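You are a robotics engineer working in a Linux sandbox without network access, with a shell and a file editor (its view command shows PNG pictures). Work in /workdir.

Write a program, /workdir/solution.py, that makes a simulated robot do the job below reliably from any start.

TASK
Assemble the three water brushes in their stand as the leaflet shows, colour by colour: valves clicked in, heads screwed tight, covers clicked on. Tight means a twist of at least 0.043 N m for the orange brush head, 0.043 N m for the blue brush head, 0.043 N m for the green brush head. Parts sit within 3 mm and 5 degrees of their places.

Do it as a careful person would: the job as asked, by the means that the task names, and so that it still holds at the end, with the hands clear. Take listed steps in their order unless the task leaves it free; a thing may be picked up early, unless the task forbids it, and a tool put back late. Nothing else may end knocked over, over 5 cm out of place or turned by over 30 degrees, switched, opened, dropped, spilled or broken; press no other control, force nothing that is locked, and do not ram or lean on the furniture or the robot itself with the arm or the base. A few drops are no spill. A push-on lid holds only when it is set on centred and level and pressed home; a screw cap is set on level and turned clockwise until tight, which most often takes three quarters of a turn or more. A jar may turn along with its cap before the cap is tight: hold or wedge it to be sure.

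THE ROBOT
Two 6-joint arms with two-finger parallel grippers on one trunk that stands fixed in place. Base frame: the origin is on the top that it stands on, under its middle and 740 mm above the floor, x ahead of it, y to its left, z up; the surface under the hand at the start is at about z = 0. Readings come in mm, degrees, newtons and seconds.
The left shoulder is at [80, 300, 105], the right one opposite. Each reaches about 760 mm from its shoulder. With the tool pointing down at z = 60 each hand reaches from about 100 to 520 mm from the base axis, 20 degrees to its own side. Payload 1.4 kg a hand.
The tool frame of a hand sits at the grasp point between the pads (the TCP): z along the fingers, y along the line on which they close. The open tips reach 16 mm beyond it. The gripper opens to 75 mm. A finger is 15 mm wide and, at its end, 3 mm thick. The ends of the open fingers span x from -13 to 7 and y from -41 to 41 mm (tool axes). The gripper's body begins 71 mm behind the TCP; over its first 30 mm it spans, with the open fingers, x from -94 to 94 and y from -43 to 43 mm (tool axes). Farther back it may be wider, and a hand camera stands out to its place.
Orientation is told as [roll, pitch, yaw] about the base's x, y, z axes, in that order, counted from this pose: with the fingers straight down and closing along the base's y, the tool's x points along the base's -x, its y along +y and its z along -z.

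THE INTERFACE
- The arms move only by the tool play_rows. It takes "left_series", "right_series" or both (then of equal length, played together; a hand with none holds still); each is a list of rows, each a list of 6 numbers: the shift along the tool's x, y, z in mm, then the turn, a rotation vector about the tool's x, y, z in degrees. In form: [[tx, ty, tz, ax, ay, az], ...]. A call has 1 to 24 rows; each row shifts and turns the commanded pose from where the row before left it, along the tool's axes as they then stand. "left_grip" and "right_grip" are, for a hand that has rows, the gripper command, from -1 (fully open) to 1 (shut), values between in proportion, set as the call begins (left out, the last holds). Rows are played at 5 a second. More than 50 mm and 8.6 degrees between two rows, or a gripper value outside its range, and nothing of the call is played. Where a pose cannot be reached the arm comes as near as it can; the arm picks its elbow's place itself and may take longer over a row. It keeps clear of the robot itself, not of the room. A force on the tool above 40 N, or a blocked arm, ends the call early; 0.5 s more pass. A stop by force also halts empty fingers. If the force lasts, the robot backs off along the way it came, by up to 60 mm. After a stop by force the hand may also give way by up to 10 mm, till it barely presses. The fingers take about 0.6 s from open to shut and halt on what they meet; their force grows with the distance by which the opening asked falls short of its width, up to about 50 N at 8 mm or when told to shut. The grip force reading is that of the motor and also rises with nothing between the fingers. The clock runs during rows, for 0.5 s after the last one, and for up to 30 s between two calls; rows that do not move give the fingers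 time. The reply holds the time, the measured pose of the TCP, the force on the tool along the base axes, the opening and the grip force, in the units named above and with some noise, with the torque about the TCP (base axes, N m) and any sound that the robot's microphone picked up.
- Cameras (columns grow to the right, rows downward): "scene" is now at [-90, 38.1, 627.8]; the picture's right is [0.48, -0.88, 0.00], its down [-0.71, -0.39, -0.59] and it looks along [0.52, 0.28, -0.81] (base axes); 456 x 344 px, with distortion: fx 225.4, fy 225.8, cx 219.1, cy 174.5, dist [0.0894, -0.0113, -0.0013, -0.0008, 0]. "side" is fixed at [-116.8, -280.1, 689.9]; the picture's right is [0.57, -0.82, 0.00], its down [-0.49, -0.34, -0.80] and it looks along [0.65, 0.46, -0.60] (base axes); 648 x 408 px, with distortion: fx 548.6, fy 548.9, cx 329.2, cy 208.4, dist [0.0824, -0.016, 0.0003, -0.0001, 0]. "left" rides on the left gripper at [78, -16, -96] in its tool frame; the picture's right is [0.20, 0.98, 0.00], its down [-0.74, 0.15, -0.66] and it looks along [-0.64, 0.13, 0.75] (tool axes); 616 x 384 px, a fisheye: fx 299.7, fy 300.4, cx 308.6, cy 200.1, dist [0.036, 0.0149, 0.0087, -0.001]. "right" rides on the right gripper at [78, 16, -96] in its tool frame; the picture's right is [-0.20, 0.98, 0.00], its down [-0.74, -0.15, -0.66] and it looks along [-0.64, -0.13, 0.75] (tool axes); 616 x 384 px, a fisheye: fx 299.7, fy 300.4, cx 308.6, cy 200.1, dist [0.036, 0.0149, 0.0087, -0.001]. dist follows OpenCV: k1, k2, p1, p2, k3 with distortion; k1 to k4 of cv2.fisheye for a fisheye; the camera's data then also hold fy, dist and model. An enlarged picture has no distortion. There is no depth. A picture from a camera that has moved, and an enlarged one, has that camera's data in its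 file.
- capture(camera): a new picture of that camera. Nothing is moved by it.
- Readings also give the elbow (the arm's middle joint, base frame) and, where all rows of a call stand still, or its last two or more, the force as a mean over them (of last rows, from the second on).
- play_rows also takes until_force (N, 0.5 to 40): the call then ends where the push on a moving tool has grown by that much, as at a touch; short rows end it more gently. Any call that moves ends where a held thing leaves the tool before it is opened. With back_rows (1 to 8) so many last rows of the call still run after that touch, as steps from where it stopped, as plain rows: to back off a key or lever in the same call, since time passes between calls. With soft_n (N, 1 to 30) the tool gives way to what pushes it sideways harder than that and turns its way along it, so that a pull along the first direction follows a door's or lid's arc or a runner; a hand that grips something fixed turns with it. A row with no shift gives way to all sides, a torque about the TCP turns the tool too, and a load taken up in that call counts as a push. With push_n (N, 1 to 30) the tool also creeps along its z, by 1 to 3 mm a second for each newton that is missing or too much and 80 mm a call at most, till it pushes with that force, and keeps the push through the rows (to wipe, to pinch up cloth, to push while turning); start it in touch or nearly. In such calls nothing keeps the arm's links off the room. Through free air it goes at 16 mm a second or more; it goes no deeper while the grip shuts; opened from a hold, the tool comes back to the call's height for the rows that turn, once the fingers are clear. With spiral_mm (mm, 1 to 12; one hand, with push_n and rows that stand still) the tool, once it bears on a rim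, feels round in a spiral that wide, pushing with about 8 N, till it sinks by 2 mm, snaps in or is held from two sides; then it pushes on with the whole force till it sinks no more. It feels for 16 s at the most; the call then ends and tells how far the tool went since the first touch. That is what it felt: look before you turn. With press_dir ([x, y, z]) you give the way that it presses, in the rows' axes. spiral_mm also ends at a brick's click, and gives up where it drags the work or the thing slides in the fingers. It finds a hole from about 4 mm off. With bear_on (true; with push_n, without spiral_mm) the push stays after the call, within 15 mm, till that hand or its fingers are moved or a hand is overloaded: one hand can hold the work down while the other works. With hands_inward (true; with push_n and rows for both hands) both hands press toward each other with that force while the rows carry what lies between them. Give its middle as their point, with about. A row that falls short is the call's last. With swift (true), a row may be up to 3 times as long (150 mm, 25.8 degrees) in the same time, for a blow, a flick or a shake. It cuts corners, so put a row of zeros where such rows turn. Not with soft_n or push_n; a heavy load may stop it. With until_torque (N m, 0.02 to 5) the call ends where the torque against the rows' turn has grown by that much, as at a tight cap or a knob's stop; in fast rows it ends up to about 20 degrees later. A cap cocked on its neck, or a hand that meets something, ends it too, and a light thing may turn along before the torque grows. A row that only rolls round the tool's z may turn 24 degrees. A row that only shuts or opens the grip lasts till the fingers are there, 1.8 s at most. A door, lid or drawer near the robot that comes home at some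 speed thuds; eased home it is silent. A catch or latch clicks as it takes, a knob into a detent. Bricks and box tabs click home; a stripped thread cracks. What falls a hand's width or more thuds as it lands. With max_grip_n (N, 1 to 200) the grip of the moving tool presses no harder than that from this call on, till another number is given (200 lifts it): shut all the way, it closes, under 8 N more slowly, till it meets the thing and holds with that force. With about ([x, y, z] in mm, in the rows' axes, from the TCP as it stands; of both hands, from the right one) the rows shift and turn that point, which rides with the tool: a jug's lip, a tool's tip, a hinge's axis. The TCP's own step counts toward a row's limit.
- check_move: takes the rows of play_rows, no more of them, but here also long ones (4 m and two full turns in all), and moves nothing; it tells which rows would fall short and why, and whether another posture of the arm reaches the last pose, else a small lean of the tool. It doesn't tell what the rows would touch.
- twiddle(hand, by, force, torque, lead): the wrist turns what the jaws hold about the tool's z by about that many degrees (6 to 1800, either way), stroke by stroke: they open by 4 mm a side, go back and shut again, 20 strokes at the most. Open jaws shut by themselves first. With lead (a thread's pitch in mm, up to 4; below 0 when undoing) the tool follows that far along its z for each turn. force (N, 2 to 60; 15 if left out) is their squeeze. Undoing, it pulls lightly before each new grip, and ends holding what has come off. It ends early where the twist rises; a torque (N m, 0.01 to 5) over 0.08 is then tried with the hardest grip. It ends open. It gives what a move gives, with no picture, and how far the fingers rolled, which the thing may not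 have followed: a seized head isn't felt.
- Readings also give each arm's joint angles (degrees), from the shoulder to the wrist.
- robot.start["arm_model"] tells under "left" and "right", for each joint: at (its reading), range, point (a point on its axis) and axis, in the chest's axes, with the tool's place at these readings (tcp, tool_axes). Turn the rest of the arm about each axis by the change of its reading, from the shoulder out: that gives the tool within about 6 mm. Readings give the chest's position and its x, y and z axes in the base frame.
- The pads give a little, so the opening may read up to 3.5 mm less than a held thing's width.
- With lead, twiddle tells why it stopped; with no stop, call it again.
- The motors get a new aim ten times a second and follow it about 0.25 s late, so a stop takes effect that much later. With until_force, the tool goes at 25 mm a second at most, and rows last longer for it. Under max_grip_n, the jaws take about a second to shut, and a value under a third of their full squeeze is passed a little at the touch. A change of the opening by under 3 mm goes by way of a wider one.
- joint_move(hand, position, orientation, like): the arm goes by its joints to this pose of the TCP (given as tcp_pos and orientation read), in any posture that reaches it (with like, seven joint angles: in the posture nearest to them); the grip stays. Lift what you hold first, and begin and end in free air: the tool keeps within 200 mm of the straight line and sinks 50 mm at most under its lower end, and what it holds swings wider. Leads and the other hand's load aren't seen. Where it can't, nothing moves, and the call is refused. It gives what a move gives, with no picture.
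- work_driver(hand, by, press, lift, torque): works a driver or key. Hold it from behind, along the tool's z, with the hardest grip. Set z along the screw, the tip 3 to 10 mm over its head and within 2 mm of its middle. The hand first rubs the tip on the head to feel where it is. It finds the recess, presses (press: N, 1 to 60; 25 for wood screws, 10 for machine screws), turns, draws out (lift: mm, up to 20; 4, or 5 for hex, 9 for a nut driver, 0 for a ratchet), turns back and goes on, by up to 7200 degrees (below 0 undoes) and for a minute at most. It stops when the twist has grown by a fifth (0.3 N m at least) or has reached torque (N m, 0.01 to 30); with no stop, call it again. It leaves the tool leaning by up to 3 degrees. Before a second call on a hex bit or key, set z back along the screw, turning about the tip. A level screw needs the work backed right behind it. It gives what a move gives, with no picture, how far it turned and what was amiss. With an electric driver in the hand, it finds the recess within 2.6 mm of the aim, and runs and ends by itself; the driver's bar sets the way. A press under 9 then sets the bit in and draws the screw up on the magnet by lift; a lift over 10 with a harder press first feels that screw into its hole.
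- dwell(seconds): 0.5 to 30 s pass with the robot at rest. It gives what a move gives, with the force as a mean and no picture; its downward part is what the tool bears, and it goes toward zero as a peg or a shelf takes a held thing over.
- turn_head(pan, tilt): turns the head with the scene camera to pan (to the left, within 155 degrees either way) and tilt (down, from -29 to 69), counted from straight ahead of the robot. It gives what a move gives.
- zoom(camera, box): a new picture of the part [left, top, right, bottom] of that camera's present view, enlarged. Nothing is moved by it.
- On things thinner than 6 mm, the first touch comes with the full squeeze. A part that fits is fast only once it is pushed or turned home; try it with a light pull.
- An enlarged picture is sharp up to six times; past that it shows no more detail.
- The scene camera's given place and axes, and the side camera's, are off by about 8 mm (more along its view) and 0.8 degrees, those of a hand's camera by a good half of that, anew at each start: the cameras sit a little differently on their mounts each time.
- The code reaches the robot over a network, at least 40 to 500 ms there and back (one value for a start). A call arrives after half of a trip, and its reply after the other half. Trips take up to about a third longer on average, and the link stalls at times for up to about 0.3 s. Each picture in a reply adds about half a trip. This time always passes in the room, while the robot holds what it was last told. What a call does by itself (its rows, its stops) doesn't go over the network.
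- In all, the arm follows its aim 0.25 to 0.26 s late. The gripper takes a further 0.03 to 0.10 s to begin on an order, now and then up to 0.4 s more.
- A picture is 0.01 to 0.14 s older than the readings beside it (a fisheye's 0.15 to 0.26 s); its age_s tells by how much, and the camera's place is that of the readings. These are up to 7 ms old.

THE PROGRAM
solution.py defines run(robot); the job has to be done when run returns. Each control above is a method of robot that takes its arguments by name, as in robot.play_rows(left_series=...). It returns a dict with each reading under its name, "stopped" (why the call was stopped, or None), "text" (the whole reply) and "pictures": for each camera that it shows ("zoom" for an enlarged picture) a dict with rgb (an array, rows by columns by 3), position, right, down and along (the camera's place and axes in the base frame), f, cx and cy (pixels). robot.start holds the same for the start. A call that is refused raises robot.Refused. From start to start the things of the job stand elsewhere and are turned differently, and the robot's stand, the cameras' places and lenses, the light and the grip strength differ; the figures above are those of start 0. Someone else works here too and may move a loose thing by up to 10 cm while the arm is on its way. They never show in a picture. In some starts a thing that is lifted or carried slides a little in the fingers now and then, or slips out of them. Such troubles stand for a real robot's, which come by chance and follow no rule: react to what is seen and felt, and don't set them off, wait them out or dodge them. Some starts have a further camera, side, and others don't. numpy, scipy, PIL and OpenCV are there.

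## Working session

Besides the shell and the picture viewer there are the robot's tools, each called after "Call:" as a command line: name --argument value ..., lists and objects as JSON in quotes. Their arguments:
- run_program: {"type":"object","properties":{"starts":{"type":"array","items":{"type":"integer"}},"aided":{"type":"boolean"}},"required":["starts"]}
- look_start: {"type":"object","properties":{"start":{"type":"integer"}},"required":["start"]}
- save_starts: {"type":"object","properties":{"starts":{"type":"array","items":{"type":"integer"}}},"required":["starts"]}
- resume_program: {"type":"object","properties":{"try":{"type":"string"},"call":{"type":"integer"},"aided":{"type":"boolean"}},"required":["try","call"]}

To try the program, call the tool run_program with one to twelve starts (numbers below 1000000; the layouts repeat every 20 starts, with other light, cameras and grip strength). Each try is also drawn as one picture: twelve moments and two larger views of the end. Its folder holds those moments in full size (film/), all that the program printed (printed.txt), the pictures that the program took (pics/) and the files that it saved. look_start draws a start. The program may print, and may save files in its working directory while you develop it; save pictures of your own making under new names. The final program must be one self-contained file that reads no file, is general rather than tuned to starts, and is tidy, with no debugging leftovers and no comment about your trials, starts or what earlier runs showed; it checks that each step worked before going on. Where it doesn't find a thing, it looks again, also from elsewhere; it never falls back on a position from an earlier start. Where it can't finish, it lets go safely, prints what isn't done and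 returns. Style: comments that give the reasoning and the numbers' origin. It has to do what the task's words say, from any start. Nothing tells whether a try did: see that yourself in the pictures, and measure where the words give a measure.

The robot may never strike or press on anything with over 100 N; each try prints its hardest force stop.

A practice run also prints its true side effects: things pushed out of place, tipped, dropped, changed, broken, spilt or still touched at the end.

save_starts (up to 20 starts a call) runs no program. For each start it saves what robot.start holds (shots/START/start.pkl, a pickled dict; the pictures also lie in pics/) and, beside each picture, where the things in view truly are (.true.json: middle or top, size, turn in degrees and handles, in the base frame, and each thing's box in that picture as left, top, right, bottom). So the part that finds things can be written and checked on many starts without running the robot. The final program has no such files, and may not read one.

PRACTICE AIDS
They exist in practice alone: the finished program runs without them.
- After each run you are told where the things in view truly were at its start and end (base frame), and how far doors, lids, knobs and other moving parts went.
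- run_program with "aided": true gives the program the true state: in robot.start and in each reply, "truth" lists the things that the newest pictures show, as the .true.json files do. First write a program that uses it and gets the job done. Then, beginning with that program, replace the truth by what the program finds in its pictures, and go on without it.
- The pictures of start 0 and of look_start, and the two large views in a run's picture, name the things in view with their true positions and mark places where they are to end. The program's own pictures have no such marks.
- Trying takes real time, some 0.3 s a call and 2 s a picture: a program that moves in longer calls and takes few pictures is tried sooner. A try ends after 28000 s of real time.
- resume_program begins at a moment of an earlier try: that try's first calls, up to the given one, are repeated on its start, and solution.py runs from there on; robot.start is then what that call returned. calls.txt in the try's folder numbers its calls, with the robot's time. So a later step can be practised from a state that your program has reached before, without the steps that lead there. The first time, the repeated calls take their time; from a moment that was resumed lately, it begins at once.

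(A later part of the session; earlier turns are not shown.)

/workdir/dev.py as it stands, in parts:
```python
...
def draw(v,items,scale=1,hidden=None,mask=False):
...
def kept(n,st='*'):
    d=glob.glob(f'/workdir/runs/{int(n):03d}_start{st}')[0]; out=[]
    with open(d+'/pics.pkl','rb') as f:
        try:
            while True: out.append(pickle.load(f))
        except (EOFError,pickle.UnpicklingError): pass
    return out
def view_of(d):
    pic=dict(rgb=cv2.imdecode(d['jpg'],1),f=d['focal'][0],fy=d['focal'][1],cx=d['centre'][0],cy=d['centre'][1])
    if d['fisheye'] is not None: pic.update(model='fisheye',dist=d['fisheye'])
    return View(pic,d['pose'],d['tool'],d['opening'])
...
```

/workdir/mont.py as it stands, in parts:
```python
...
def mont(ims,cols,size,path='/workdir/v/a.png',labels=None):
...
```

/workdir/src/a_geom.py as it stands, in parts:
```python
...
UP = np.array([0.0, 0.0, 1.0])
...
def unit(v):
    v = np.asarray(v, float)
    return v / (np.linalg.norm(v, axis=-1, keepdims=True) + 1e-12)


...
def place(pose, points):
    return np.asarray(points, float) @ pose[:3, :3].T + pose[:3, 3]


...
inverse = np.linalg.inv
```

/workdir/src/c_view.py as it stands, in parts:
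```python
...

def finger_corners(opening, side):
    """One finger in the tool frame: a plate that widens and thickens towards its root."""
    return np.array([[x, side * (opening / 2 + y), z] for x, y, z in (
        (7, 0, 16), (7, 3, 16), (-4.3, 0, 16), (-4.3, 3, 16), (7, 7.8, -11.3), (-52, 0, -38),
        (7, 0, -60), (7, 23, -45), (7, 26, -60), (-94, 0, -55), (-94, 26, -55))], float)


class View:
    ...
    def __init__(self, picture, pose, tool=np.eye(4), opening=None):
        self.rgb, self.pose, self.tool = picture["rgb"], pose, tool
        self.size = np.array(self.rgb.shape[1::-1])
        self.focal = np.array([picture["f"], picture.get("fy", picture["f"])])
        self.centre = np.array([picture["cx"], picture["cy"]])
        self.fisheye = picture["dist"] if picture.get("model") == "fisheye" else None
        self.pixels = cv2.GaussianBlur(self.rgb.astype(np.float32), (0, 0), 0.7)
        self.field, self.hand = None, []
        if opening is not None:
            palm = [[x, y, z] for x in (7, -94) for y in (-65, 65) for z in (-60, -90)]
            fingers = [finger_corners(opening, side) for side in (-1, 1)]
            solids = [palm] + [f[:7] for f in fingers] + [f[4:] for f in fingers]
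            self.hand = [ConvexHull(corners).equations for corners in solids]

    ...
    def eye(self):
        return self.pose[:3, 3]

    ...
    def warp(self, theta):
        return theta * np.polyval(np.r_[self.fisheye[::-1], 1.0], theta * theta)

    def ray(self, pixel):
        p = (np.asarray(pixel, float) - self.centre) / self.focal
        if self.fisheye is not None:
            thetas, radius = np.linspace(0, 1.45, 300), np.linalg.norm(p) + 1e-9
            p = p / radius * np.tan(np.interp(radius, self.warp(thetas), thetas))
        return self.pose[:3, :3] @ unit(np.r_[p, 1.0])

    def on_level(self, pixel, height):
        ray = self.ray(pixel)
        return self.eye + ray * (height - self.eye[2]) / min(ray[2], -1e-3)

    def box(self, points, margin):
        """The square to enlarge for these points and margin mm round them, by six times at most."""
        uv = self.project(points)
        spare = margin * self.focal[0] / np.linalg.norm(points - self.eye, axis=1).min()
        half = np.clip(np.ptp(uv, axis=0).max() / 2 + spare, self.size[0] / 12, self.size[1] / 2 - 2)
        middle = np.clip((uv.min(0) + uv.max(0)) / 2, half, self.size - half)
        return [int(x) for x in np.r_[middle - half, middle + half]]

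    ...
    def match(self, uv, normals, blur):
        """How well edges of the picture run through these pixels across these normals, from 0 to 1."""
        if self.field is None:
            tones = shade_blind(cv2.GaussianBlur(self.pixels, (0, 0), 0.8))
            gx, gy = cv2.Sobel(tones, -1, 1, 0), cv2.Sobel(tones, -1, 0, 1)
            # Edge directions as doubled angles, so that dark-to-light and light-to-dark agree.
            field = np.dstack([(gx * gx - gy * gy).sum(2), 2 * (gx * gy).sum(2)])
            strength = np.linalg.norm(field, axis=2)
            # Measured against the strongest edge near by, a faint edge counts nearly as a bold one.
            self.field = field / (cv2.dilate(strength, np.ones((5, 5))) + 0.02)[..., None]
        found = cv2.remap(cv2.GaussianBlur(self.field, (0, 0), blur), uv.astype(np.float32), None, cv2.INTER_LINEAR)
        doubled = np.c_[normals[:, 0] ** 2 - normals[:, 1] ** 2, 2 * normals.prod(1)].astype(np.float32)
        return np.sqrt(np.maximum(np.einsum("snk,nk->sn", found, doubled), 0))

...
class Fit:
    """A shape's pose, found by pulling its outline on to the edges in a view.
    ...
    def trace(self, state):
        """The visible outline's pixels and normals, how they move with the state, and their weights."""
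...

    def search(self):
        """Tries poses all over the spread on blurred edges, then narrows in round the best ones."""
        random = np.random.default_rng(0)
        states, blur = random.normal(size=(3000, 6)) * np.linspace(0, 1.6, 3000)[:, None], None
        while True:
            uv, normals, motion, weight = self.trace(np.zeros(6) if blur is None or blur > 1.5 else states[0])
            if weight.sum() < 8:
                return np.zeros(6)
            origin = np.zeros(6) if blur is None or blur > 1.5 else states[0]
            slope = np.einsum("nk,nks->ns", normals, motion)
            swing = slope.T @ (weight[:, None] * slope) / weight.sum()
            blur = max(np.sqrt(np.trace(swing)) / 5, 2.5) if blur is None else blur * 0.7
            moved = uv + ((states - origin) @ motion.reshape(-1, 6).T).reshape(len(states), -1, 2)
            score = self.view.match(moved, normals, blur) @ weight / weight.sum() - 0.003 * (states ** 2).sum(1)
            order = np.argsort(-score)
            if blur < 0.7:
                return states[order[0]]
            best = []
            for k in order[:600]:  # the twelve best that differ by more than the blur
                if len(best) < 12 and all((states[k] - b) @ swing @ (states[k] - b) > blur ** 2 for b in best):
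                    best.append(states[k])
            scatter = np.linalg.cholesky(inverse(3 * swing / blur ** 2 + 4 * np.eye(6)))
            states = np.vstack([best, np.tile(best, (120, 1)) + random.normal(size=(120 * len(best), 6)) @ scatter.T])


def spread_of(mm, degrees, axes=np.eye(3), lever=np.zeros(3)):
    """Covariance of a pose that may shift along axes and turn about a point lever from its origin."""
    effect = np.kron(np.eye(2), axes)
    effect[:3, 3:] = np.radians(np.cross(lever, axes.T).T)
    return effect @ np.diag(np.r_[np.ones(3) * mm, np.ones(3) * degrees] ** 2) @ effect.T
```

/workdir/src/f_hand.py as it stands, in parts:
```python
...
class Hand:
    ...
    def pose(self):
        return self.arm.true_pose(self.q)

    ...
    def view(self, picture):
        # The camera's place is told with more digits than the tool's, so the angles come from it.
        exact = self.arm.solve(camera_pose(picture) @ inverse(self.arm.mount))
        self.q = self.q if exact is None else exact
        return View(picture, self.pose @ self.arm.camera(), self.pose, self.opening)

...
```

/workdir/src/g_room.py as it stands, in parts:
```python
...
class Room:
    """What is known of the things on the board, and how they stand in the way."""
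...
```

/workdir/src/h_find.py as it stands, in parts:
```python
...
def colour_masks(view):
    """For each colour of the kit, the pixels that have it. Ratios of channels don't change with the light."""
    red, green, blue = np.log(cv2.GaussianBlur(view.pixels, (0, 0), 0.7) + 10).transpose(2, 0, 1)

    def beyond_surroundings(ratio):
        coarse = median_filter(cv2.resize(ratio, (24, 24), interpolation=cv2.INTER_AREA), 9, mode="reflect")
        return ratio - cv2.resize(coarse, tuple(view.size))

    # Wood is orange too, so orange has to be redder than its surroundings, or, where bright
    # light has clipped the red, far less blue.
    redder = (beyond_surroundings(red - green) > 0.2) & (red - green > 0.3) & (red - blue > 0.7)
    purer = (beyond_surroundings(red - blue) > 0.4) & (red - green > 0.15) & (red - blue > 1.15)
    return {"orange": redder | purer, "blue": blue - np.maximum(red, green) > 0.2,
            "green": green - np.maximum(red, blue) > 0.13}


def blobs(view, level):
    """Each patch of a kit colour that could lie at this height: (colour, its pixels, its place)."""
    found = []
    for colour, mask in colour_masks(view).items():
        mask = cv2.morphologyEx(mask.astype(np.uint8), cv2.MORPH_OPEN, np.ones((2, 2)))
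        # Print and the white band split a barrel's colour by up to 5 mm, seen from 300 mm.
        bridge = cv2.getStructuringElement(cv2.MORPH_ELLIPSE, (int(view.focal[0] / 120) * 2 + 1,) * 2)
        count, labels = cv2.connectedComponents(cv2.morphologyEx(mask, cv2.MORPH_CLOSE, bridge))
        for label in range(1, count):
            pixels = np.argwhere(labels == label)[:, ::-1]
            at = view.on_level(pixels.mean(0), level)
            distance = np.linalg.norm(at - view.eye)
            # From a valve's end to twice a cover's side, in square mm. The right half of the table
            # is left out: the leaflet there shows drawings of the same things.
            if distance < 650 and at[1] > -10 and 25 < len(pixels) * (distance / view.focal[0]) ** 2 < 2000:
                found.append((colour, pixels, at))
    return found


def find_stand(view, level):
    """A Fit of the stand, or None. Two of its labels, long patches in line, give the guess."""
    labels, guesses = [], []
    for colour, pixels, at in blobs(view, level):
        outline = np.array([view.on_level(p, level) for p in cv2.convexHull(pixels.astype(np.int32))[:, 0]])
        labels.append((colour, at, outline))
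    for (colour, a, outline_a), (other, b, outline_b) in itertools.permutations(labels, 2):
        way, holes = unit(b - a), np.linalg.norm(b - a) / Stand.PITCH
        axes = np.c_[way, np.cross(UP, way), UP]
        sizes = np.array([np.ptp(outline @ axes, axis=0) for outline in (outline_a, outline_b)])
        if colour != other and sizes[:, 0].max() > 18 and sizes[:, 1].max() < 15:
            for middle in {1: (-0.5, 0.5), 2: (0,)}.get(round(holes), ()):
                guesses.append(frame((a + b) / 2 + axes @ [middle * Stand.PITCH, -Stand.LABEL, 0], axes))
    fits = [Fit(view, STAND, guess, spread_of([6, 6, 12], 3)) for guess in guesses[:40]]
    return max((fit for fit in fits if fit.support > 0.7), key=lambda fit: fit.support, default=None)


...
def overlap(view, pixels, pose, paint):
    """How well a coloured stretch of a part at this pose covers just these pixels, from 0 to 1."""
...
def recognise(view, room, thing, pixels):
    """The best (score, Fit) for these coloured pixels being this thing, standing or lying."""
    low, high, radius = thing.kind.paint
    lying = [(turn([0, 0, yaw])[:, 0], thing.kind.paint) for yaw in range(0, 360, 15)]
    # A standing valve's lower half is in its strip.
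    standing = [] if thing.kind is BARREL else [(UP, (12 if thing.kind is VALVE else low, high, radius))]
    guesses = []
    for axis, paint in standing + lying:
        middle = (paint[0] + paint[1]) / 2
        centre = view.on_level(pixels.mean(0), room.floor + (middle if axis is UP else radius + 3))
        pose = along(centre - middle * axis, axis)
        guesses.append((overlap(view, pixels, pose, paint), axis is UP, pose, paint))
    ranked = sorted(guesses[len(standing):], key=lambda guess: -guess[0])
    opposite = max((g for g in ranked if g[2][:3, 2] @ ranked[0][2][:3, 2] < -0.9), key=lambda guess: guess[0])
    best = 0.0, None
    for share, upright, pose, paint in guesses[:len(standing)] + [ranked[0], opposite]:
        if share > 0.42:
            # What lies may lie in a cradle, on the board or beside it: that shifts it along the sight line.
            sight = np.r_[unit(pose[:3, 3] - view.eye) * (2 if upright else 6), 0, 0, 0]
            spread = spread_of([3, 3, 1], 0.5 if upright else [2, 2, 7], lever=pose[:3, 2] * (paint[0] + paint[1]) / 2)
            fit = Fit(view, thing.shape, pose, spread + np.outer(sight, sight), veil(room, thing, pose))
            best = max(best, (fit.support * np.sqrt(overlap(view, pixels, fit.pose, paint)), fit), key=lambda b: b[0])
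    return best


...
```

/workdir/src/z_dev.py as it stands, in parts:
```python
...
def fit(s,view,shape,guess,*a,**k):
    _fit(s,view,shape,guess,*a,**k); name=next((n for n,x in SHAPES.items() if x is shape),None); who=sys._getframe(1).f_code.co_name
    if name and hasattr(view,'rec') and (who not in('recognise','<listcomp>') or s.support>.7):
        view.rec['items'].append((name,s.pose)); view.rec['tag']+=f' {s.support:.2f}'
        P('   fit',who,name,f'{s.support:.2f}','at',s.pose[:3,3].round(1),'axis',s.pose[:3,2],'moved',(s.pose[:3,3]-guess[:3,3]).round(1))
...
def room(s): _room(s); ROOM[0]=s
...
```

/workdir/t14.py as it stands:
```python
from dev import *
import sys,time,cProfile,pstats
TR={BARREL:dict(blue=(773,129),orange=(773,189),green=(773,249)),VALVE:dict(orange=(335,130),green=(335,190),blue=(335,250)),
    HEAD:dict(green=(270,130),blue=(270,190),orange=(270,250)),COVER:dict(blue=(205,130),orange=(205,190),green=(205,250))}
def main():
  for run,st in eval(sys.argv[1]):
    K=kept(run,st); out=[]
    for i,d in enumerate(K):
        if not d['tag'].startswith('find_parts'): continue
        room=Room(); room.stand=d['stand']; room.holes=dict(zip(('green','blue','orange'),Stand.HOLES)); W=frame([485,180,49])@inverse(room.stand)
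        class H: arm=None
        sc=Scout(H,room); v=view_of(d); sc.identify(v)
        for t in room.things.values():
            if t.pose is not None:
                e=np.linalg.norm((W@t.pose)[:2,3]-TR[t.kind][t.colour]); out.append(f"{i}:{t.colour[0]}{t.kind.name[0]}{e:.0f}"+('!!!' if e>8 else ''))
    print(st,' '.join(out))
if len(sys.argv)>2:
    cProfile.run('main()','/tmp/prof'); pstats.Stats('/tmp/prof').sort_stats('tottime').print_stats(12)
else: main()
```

View /workdir/v/a.png

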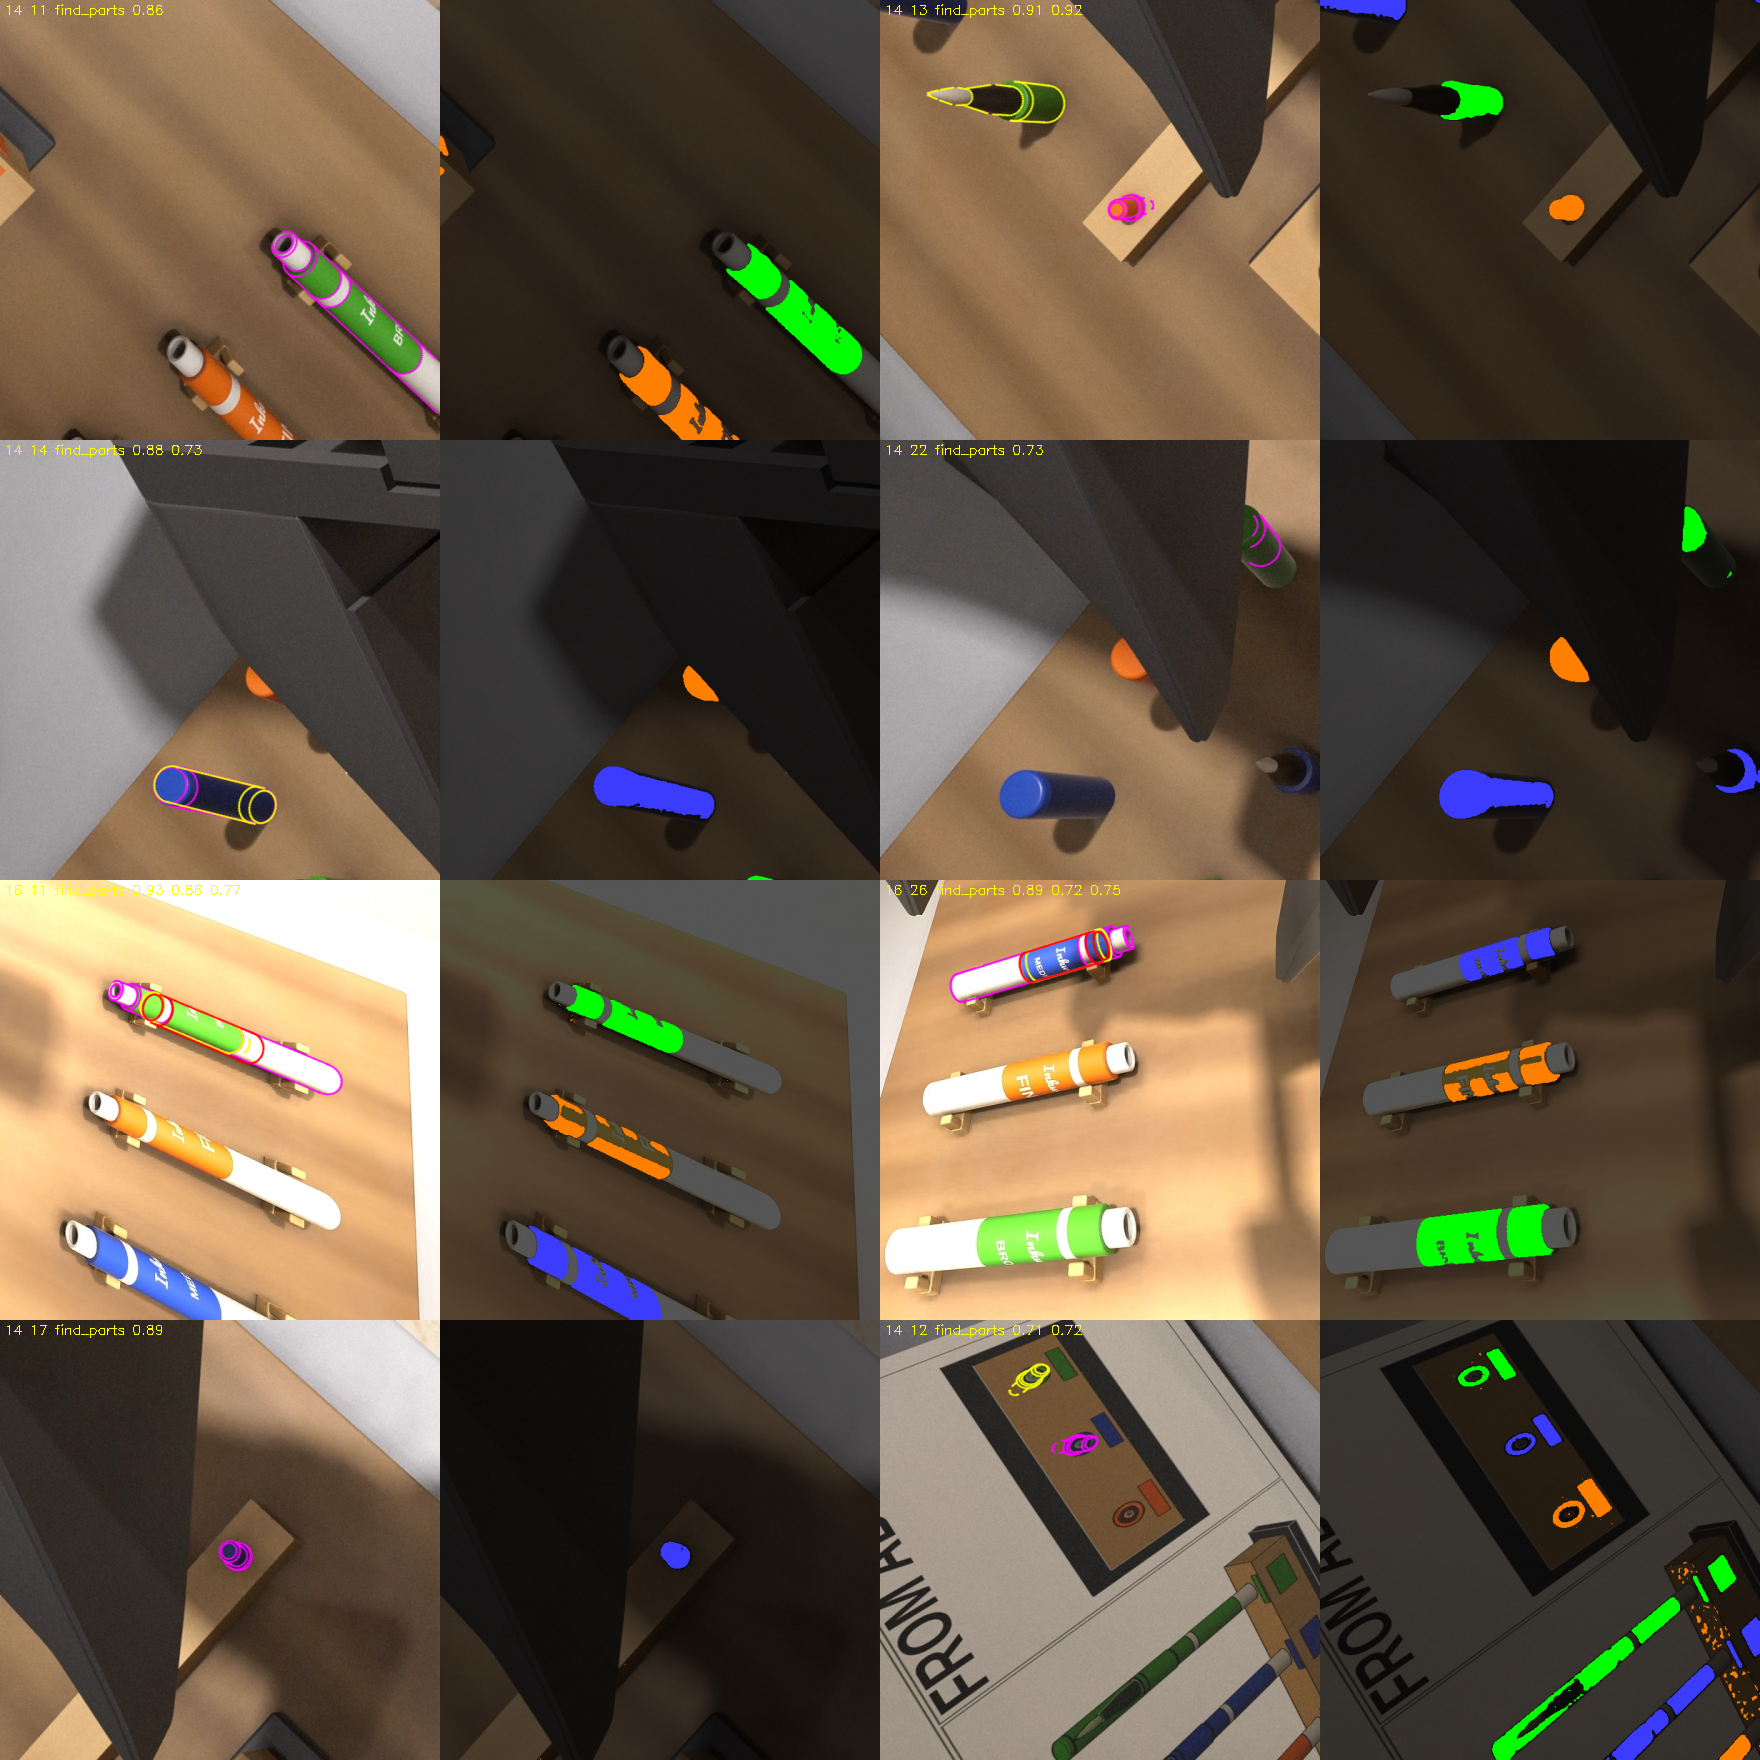

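```bash
cd /workdir && python - <<'E'
p='src/h_find.py'; s=open(p).read()
s=s.replace("(beyond_surroundings(red - blue) > 0.4) & (red - green > 0.15) & (red - blue > 1.15)","(beyond_surroundings(red - blue) > 0.3) & (red - green > 0.15) & (red - blue > 1.05)")
s=s.replace('''            pixels = np.argwhere(labels == label)[:, ::-1]
''','''            hull = cv2.convexHull(cv2.findNonZero(np.uint8(labels == label)))
            pixels = cv2.findNonZero(cv2.fillConvexPoly(np.zeros_like(mask, np.uint8), hull, 1))[:, 0]
''')
s=s.replace("cv2.convexHull(pixels.astype(np.int32))","cv2.convexHull(pixels)")
open(p,'w').write(s)
p='src/c_view.py'; s=open(p).read()
s=s.replace("self.field, self.hand = None, []","self.fields, self.hand = {}, []")
s=s.replace("if self.field is None:","if not self.fields:").replace("            self.field = field /","            self.fields[0] = field /")
s=s.replace('''        found = cv2.remap(cv2.GaussianBlur(self.field, (0, 0), blur), uv.astype(np.float32), None, cv2.INTER_LINEAR)
        doubled = np.c_[normals[:, 0] ** 2 - normals[:, 1] ** 2, 2 * normals.prod(1)].astype(np.float32)
        return np.sqrt(np.maximum(np.einsum("snk,nk->sn", found, doubled), 0))''','''        if blur not in self.fields:
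            self.fields[blur] = cv2.GaussianBlur(self.fields[0], (0, 0), blur)
        found = cv2.remap(self.fields[blur], uv.astype(np.float32), None, cv2.INTER_LINEAR)
        found *= np.c_[normals[:, 0] ** 2 - normals[:, 1] ** 2, 2 * normals.prod(1)].astype(np.float32)
        return np.sqrt(np.maximum(found[..., 0] + found[..., 1], 0))''')
a=s.index('    def search(self)'); b=s.index('def spread_of')
s=s[:a]+'''    def search(self):
        """Tries poses all over the spread on blurred edges, then narrows in round the best ones."""
        random = np.random.default_rng(0)
        states, origin, level = random.normal(size=(3000, 6)) * np.linspace(0, 1.6, 3000)[:, None], np.zeros(6), None
        while True:
            uv, normals, motion, weight = self.trace(origin)
            if weight.sum() < 8:
                return np.zeros(6)
            few = np.searchsorted(np.cumsum(weight), (np.arange(160) + 0.5) / 160 * weight.sum())
            uv, normals, motion = uv[few], normals[few], motion[few]
            slope = np.einsum("nk,nks->ns", normals, motion)
            swing = slope.T @ slope / len(few)  # how far, in pixels squared, a change of state moves the outline
            level = np.abs(BLURS - max(np.sqrt(np.trace(swing)) / 5, 2.5)).argmin() if level is None else level - 1
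            moved = uv + ((states - origin) @ motion.reshape(-1, 6).T).reshape(len(states), -1, 2)
            score = self.view.match(moved, normals, BLURS[level]).mean(1) - 0.003 * (states ** 2).sum(1)
            states, best = states[np.argsort(-score)[:600]], []
            if level == 0:
                return states[0]
            while len(states) and len(best) < 12:  # the twelve best that differ by more than the blur
                best.append(states[0])
                states = states[((states - best[-1]) @ swing * (states - best[-1])).sum(1) > BLURS[level] ** 2]
            scatter = np.linalg.cholesky(inverse(3 * swing / BLURS[level] ** 2 + 4 * np.eye(6)))
            states = np.vstack([best, np.tile(best, (120, 1)) + random.normal(size=(120 * len(best), 6)) @ scatter.T])
            if BLURS[level] < 2.2:
                origin = best[0]


'''+s[b:]
s=s.replace("def finger_corners","BLURS = 0.62 / 0.7 ** np.arange(11)  # in pixels: the steps in which a search narrows in\n\n\ndef finger_corners")
open(p,'w').write(s)
E
python t14.py "[(40,0),(40,3),(40,14),(40,16)]" p | cut -c1-400 | head -18
```

```text
0 11:ob2 12:ov1 12:gv1 12:gh3 13:bh3 13:oc6 13:gc3 14:gv2 14:oh2 14:bh3 14:gc3 16:bh1 16:oc1 16:bc1 18:bv0 18:gv0 18:oh1 21:bh0 21:oc1 21:bc2 21:gc1 23:ob2 23:bb0 23:gb2
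3 11:ob1 12:ov2 12:gv2 12:gh4 13:bh4 13:oc3 13:gc3 14:gv2 14:oh3 14:bh4 14:gc4 17:bh1 17:oc1 17:bc1 18:bv1 18:gv0 18:oh1 20:bh3 20:oc2 20:bc3 20:gc1 28:ob3 28:bb3 28:gb3
14 11:gb1 13:ov1 13:gh2 14:bc3 17:bv1 22:bc2 23:bv0 23:oh1 23:bh1 24:gv1 24:oh1 24:bh1 24:gh2 25:oh1 27:bh2 27:oc1 27:bc2 27:gc1 35:ob2 35:bb2 35:gb1
16 11:gb3 12:gb1 13:ov1 13:gv1 13:gh3 14:bh3 14:oc4 14:gc4 15:gv2 15:bh3 15:gc4 19:bv0 19:oh1 19:bh1 26:ob3 26:bb3 26:gb3 34:bb2 35:oh1 41:ob2 41:bb2 41:gb2 47:gb2 48:gb2 48:bc501!!! 56:gv1
Wed Dec 23 10:48:49 2026    /tmp/prof

         15257069 function calls (15257067 primitive calls) in 102.457 seconds

   Ordered by: internal time
   List reduced from 277 to 12 due to restriction <12>

   ncalls  tottime  percall  cumtime  percall filename:lineno(function)
    21083   15.634    0.001   15.634    0.001 {remap}
   385434   12.614    0.000   12.614    0.000 {method 'reduce' of 'numpy.ufunc' objects}
      912   12.354    0.014   57.213    0.063 /workdir/src/c_view.py:161(search)
     4258    5.283    0.001   24.983    0.006 /workdir/src/c_view.py:75(match)
   249610    3.745    0.000    3.745    0.000 {method 'astype' of 'numpy.ndarray' objects}
    14143    3.705    0.000    8.089    0.001 /workdir/src/d_shapes.py:76(blocks)
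```

```bash
cd /workdir && cat > t15.py <<'E'
from dev import *
import sys,time
_f=Fit.__init__
ims=[];L=[]
def f(s,view,shape,guess,*a,**k):
    t=time.process_time(); _f(s,view,shape,guess,*a,**k); log.append((shape,s,guess,time.process_time()-t))
Fit.__init__=f
for run,st,i,col,kind in eval(sys.argv[1]):
    d=kept(run,st)[i]; room=Room(); room.stand=d['stand']; v=view_of(d); t=room.things[col,kind]
    for c,px,at in blobs(v,room.floor+15):
        if c!=col: continue
        log=[]; sc,fit=recognise(v,room,t,px); print(st,i,t,round(sc,2),[(round(x.support,2),(x.pose[:3,3]-g[:3,3]).round(1),round(tt,2)) for _,x,g,tt in log])
        for _,x,g,tt in log[:2]: ims.append(draw(v,[(t.shape,x.pose),(t.shape,g)])); L.append(f'{st} {i} {x.support:.2f}')
mont(ims,4,(440,440),labels=L)
E
python t15.py "[(40,0,11,'green',BARREL),(40,0,13,'blue',COVER),(40,16,48,'blue',COVER),(40,16,11,'orange',BARREL)]"
```

```text
0 13 blue cover 0.31 [(np.float64(0.46), array([ 7.5,  0.6, -2.6]), 0.3), (np.float64(0.42), array([-19.7,   3.1, -10.3]), 0.13), (np.float64(0.41), array([-3.7, -2.8, -6. ]), 0.1)]
16 48 blue cover 0.73 [(np.float64(0.43), array([-8. ,  1.4, -1.2]), 0.28), (np.float64(0.87), array([ 14.8,   0.5, -24.1]), 0.11), (np.float64(0.73), array([ 16.5,   0.4, -24.5]), 0.12)]
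16 48 blue cover 0.0 []
16 11 orange barrel 0.0 []
16 11 orange barrel 0.0 []
16 11 orange barrel 0.0 []
16 11 orange barrel 0.0 []
16 11 orange barrel 0.0 []
```

View /workdir/v/a.png

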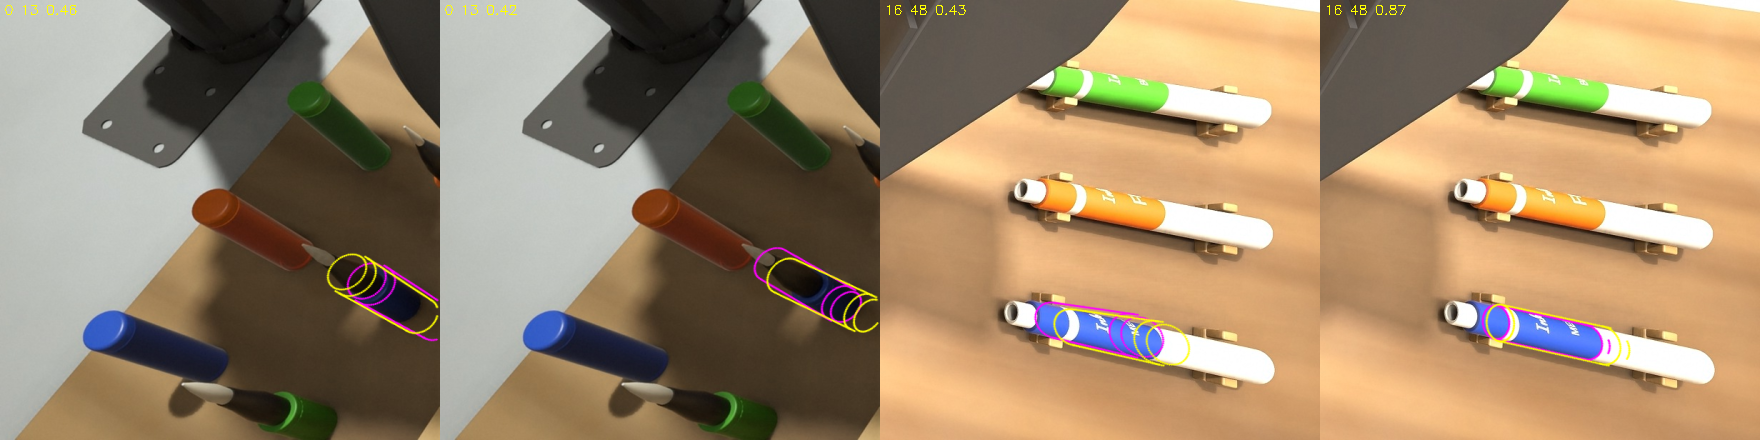

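```bash
cd /workdir && python - <<'E'
p='src/h_find.py'; s=open(p).read()
s=s.replace("by up to 5 mm, seen from 300 mm.","by up to 5 mm, seen from as near as 170 mm.").replace("view.focal[0] / 120","view.focal[0] / 68")
s=s.replace('''            best = max(best, (fit.support * np.sqrt(overlap(view, pixels, fit.pose, paint)), fit), key=lambda b: b[0])
''','''            if place(fit.pose, paint[1] * UP)[2] > room.floor - 8:  # the table is 9 mm below the board
                best = max(best, (fit.support * np.sqrt(overlap(view, pixels, fit.pose, paint)), fit), key=lambda b: b[0])
''').replace("if place(fit.pose, paint[1] * UP)[2] > room.floor - 8:","if place(fit.pose, paint[1] * UP)[2] - radius > room.floor - 14:")
open(p,'w').write(s)
E
python - <<'E'
from dev import *
for st,i in ((0,11),(0,13)):
    d=kept(40,st)[i]; v=view_of(d); print(v.focal)
    for c,m in colour_masks(v).items():
        n,l,stt,cen=cv2.connectedComponentsWithStats(np.uint8(m)); print(c,[(tuple(x),v.on_level(ce,22).round()) for x,ce in zip(stt[1:].tolist(),cen[1:]) if x[4]>300])
    print([(c,len(p),a.round(),len(p)*(np.linalg.norm(a-v.eye)/v.focal[0])**2) for c,p,a in blobs(v,22)])
E
```

```text
[589.2 589.2]
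orange [((277, 200, 121, 92, 4708), array([711., 190.,  22.])), ((397, 258, 61, 60, 2044), array([681., 191.,  22.]))]
blue [((291, 0, 128, 106, 6143), array([711., 131.,  22.])), ((422, 62, 58, 74, 2434), array([682., 131.,  22.]))]
green [((262, 376, 114, 74, 4251), array([710., 251.,  22.])), ((373, 423, 55, 48, 1555), array([682., 251.,  22.]))]
[]
[965.5 965.5]
orange [((179, 237, 167, 114, 8552), array([186., 192.,  22.]))]
blue [((297, 84, 203, 98, 10114), array([185., 129.,  22.])), ((29, 168, 94, 72, 3043), array([271., 191.,  22.]))]
green [((144, 0, 109, 68, 4249), array([271., 132.,  22.])), ((69, 378, 146, 125, 7406), array([186., 256.,  22.]))]
[('orange', 9080, array([186., 193.,  22.]), np.float64(1691.185427091967)), ('blue', 3938, array([268., 191.,  22.]), np.float64(540.3898105078852)), ('green', 5705, array([268., 131.,  22.]), np.float64(790.4979604243623)), ('green', 7953, array([185., 256.,  22.]), np.float64(1541.4502589815415))]
```

```bash
cd /workdir && python - <<'E'
p='src/c_view.py'; s=open(p).read()
a=s.index('    def ray(self'); b=s.index('    def box(')
s=s[:a]+'''    def ray(self, pixels):
        p = (np.asarray(pixels, float) - self.centre) / self.focal
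        if self.fisheye is not None:
            thetas, radius = np.linspace(0, 1.45, 300), np.linalg.norm(p, axis=-1, keepdims=True) + 1e-9
            p = p / radius * np.tan(np.interp(radius, self.warp(thetas), thetas))
        return unit(np.concatenate([p, np.ones_like(p[..., :1])], -1)) @ self.pose[:3, :3].T

    def on_level(self, pixels, height):
        ray = self.ray(pixels)
        return self.eye + ray * (height - self.eye[2]) / np.minimum(ray[..., 2:], -1e-3)

'''+s[b:]
open(p,'w').write(s)
p='src/h_find.py'; s=open(p).read()
s=s.replace('''            distance = np.linalg.norm(at - view.eye)
''','''            distance, rays = np.linalg.norm(at - view.eye), view.ray(hull[:, 0])
            area = np.linalg.norm(np.cross(rays, np.roll(rays, 1, 0)).sum(0)) / 2 * distance ** 2
''').replace("25 < len(pixels) * (distance / view.focal[0]) ** 2 < 2000","15 < area < 1800")
s=s.replace('''        outline = np.array([view.on_level(p, level) for p in cv2.convexHull(pixels)[:, 0]])
        labels.append((colour, at, outline))''','''        labels.append((colour, at, view.on_level(pixels, level)))''')
open(p,'w').write(s)
E
time python t14.py "[(40,0),(40,3),(40,14),(40,16)]"
```

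```text
0 11:ob2 11:gb2 12:gv1 12:gh3 13:bh3 13:oc6 13:bc3 13:gc3 14:gv2 14:oh2 14:bh3 14:gc3 16:bh1 16:oc1 16:bc1 18:bv0 18:gv0 18:oh1 21:bh0 21:oc1 21:bc2 21:gc1 23:ob2 23:bb0 23:gb2
3 11:ob1 11:gb1 12:ov2 12:gv2 12:gh4 13:bh4 13:oc3 13:bc4 13:gc3 14:gv2 14:oh3 14:bh4 14:gc4 17:bh1 17:oc1 17:bc1 18:bv1 18:gv0 18:oh1 20:bh3 20:oc2 20:bc3 20:gc1 28:ob3 28:bb3 28:gb3
14 11:gb1 13:ov1 13:gh2 14:bc3 17:bv1 22:bc2 23:bv0 23:oh1 23:bh1 24:gv1 24:oh1 24:bh1 24:gh2 25:oh1 27:bh2 27:oc1 27:bc2 27:gc1 35:ob2 35:bb2 35:gb1
16 11:ob3 11:gb3 12:ob1 12:gb1 13:ov1 13:gv1 13:gh3 14:bh3 14:oc4 14:bc4 14:gc4 15:gv2 15:bh3 15:gc4 19:bv0 19:oh1 19:bh1 26:ob3 26:bb3 26:gb3 34:ob3 34:bb2 34:gb3 35:oh1 38:ob6 38:bb7 38:gb5 41:ob2 41:bb2 41:gb2 47:ob2 47:bb2 47:gb2 48:ob2 48:bb2 48:gb2 51:ob3 51:bb3 51:gb3 52:ob3 52:bb3 52:gb3 56:gv1
real	1m39.936s
user	3m2.668s
sys	0m3.279s
```

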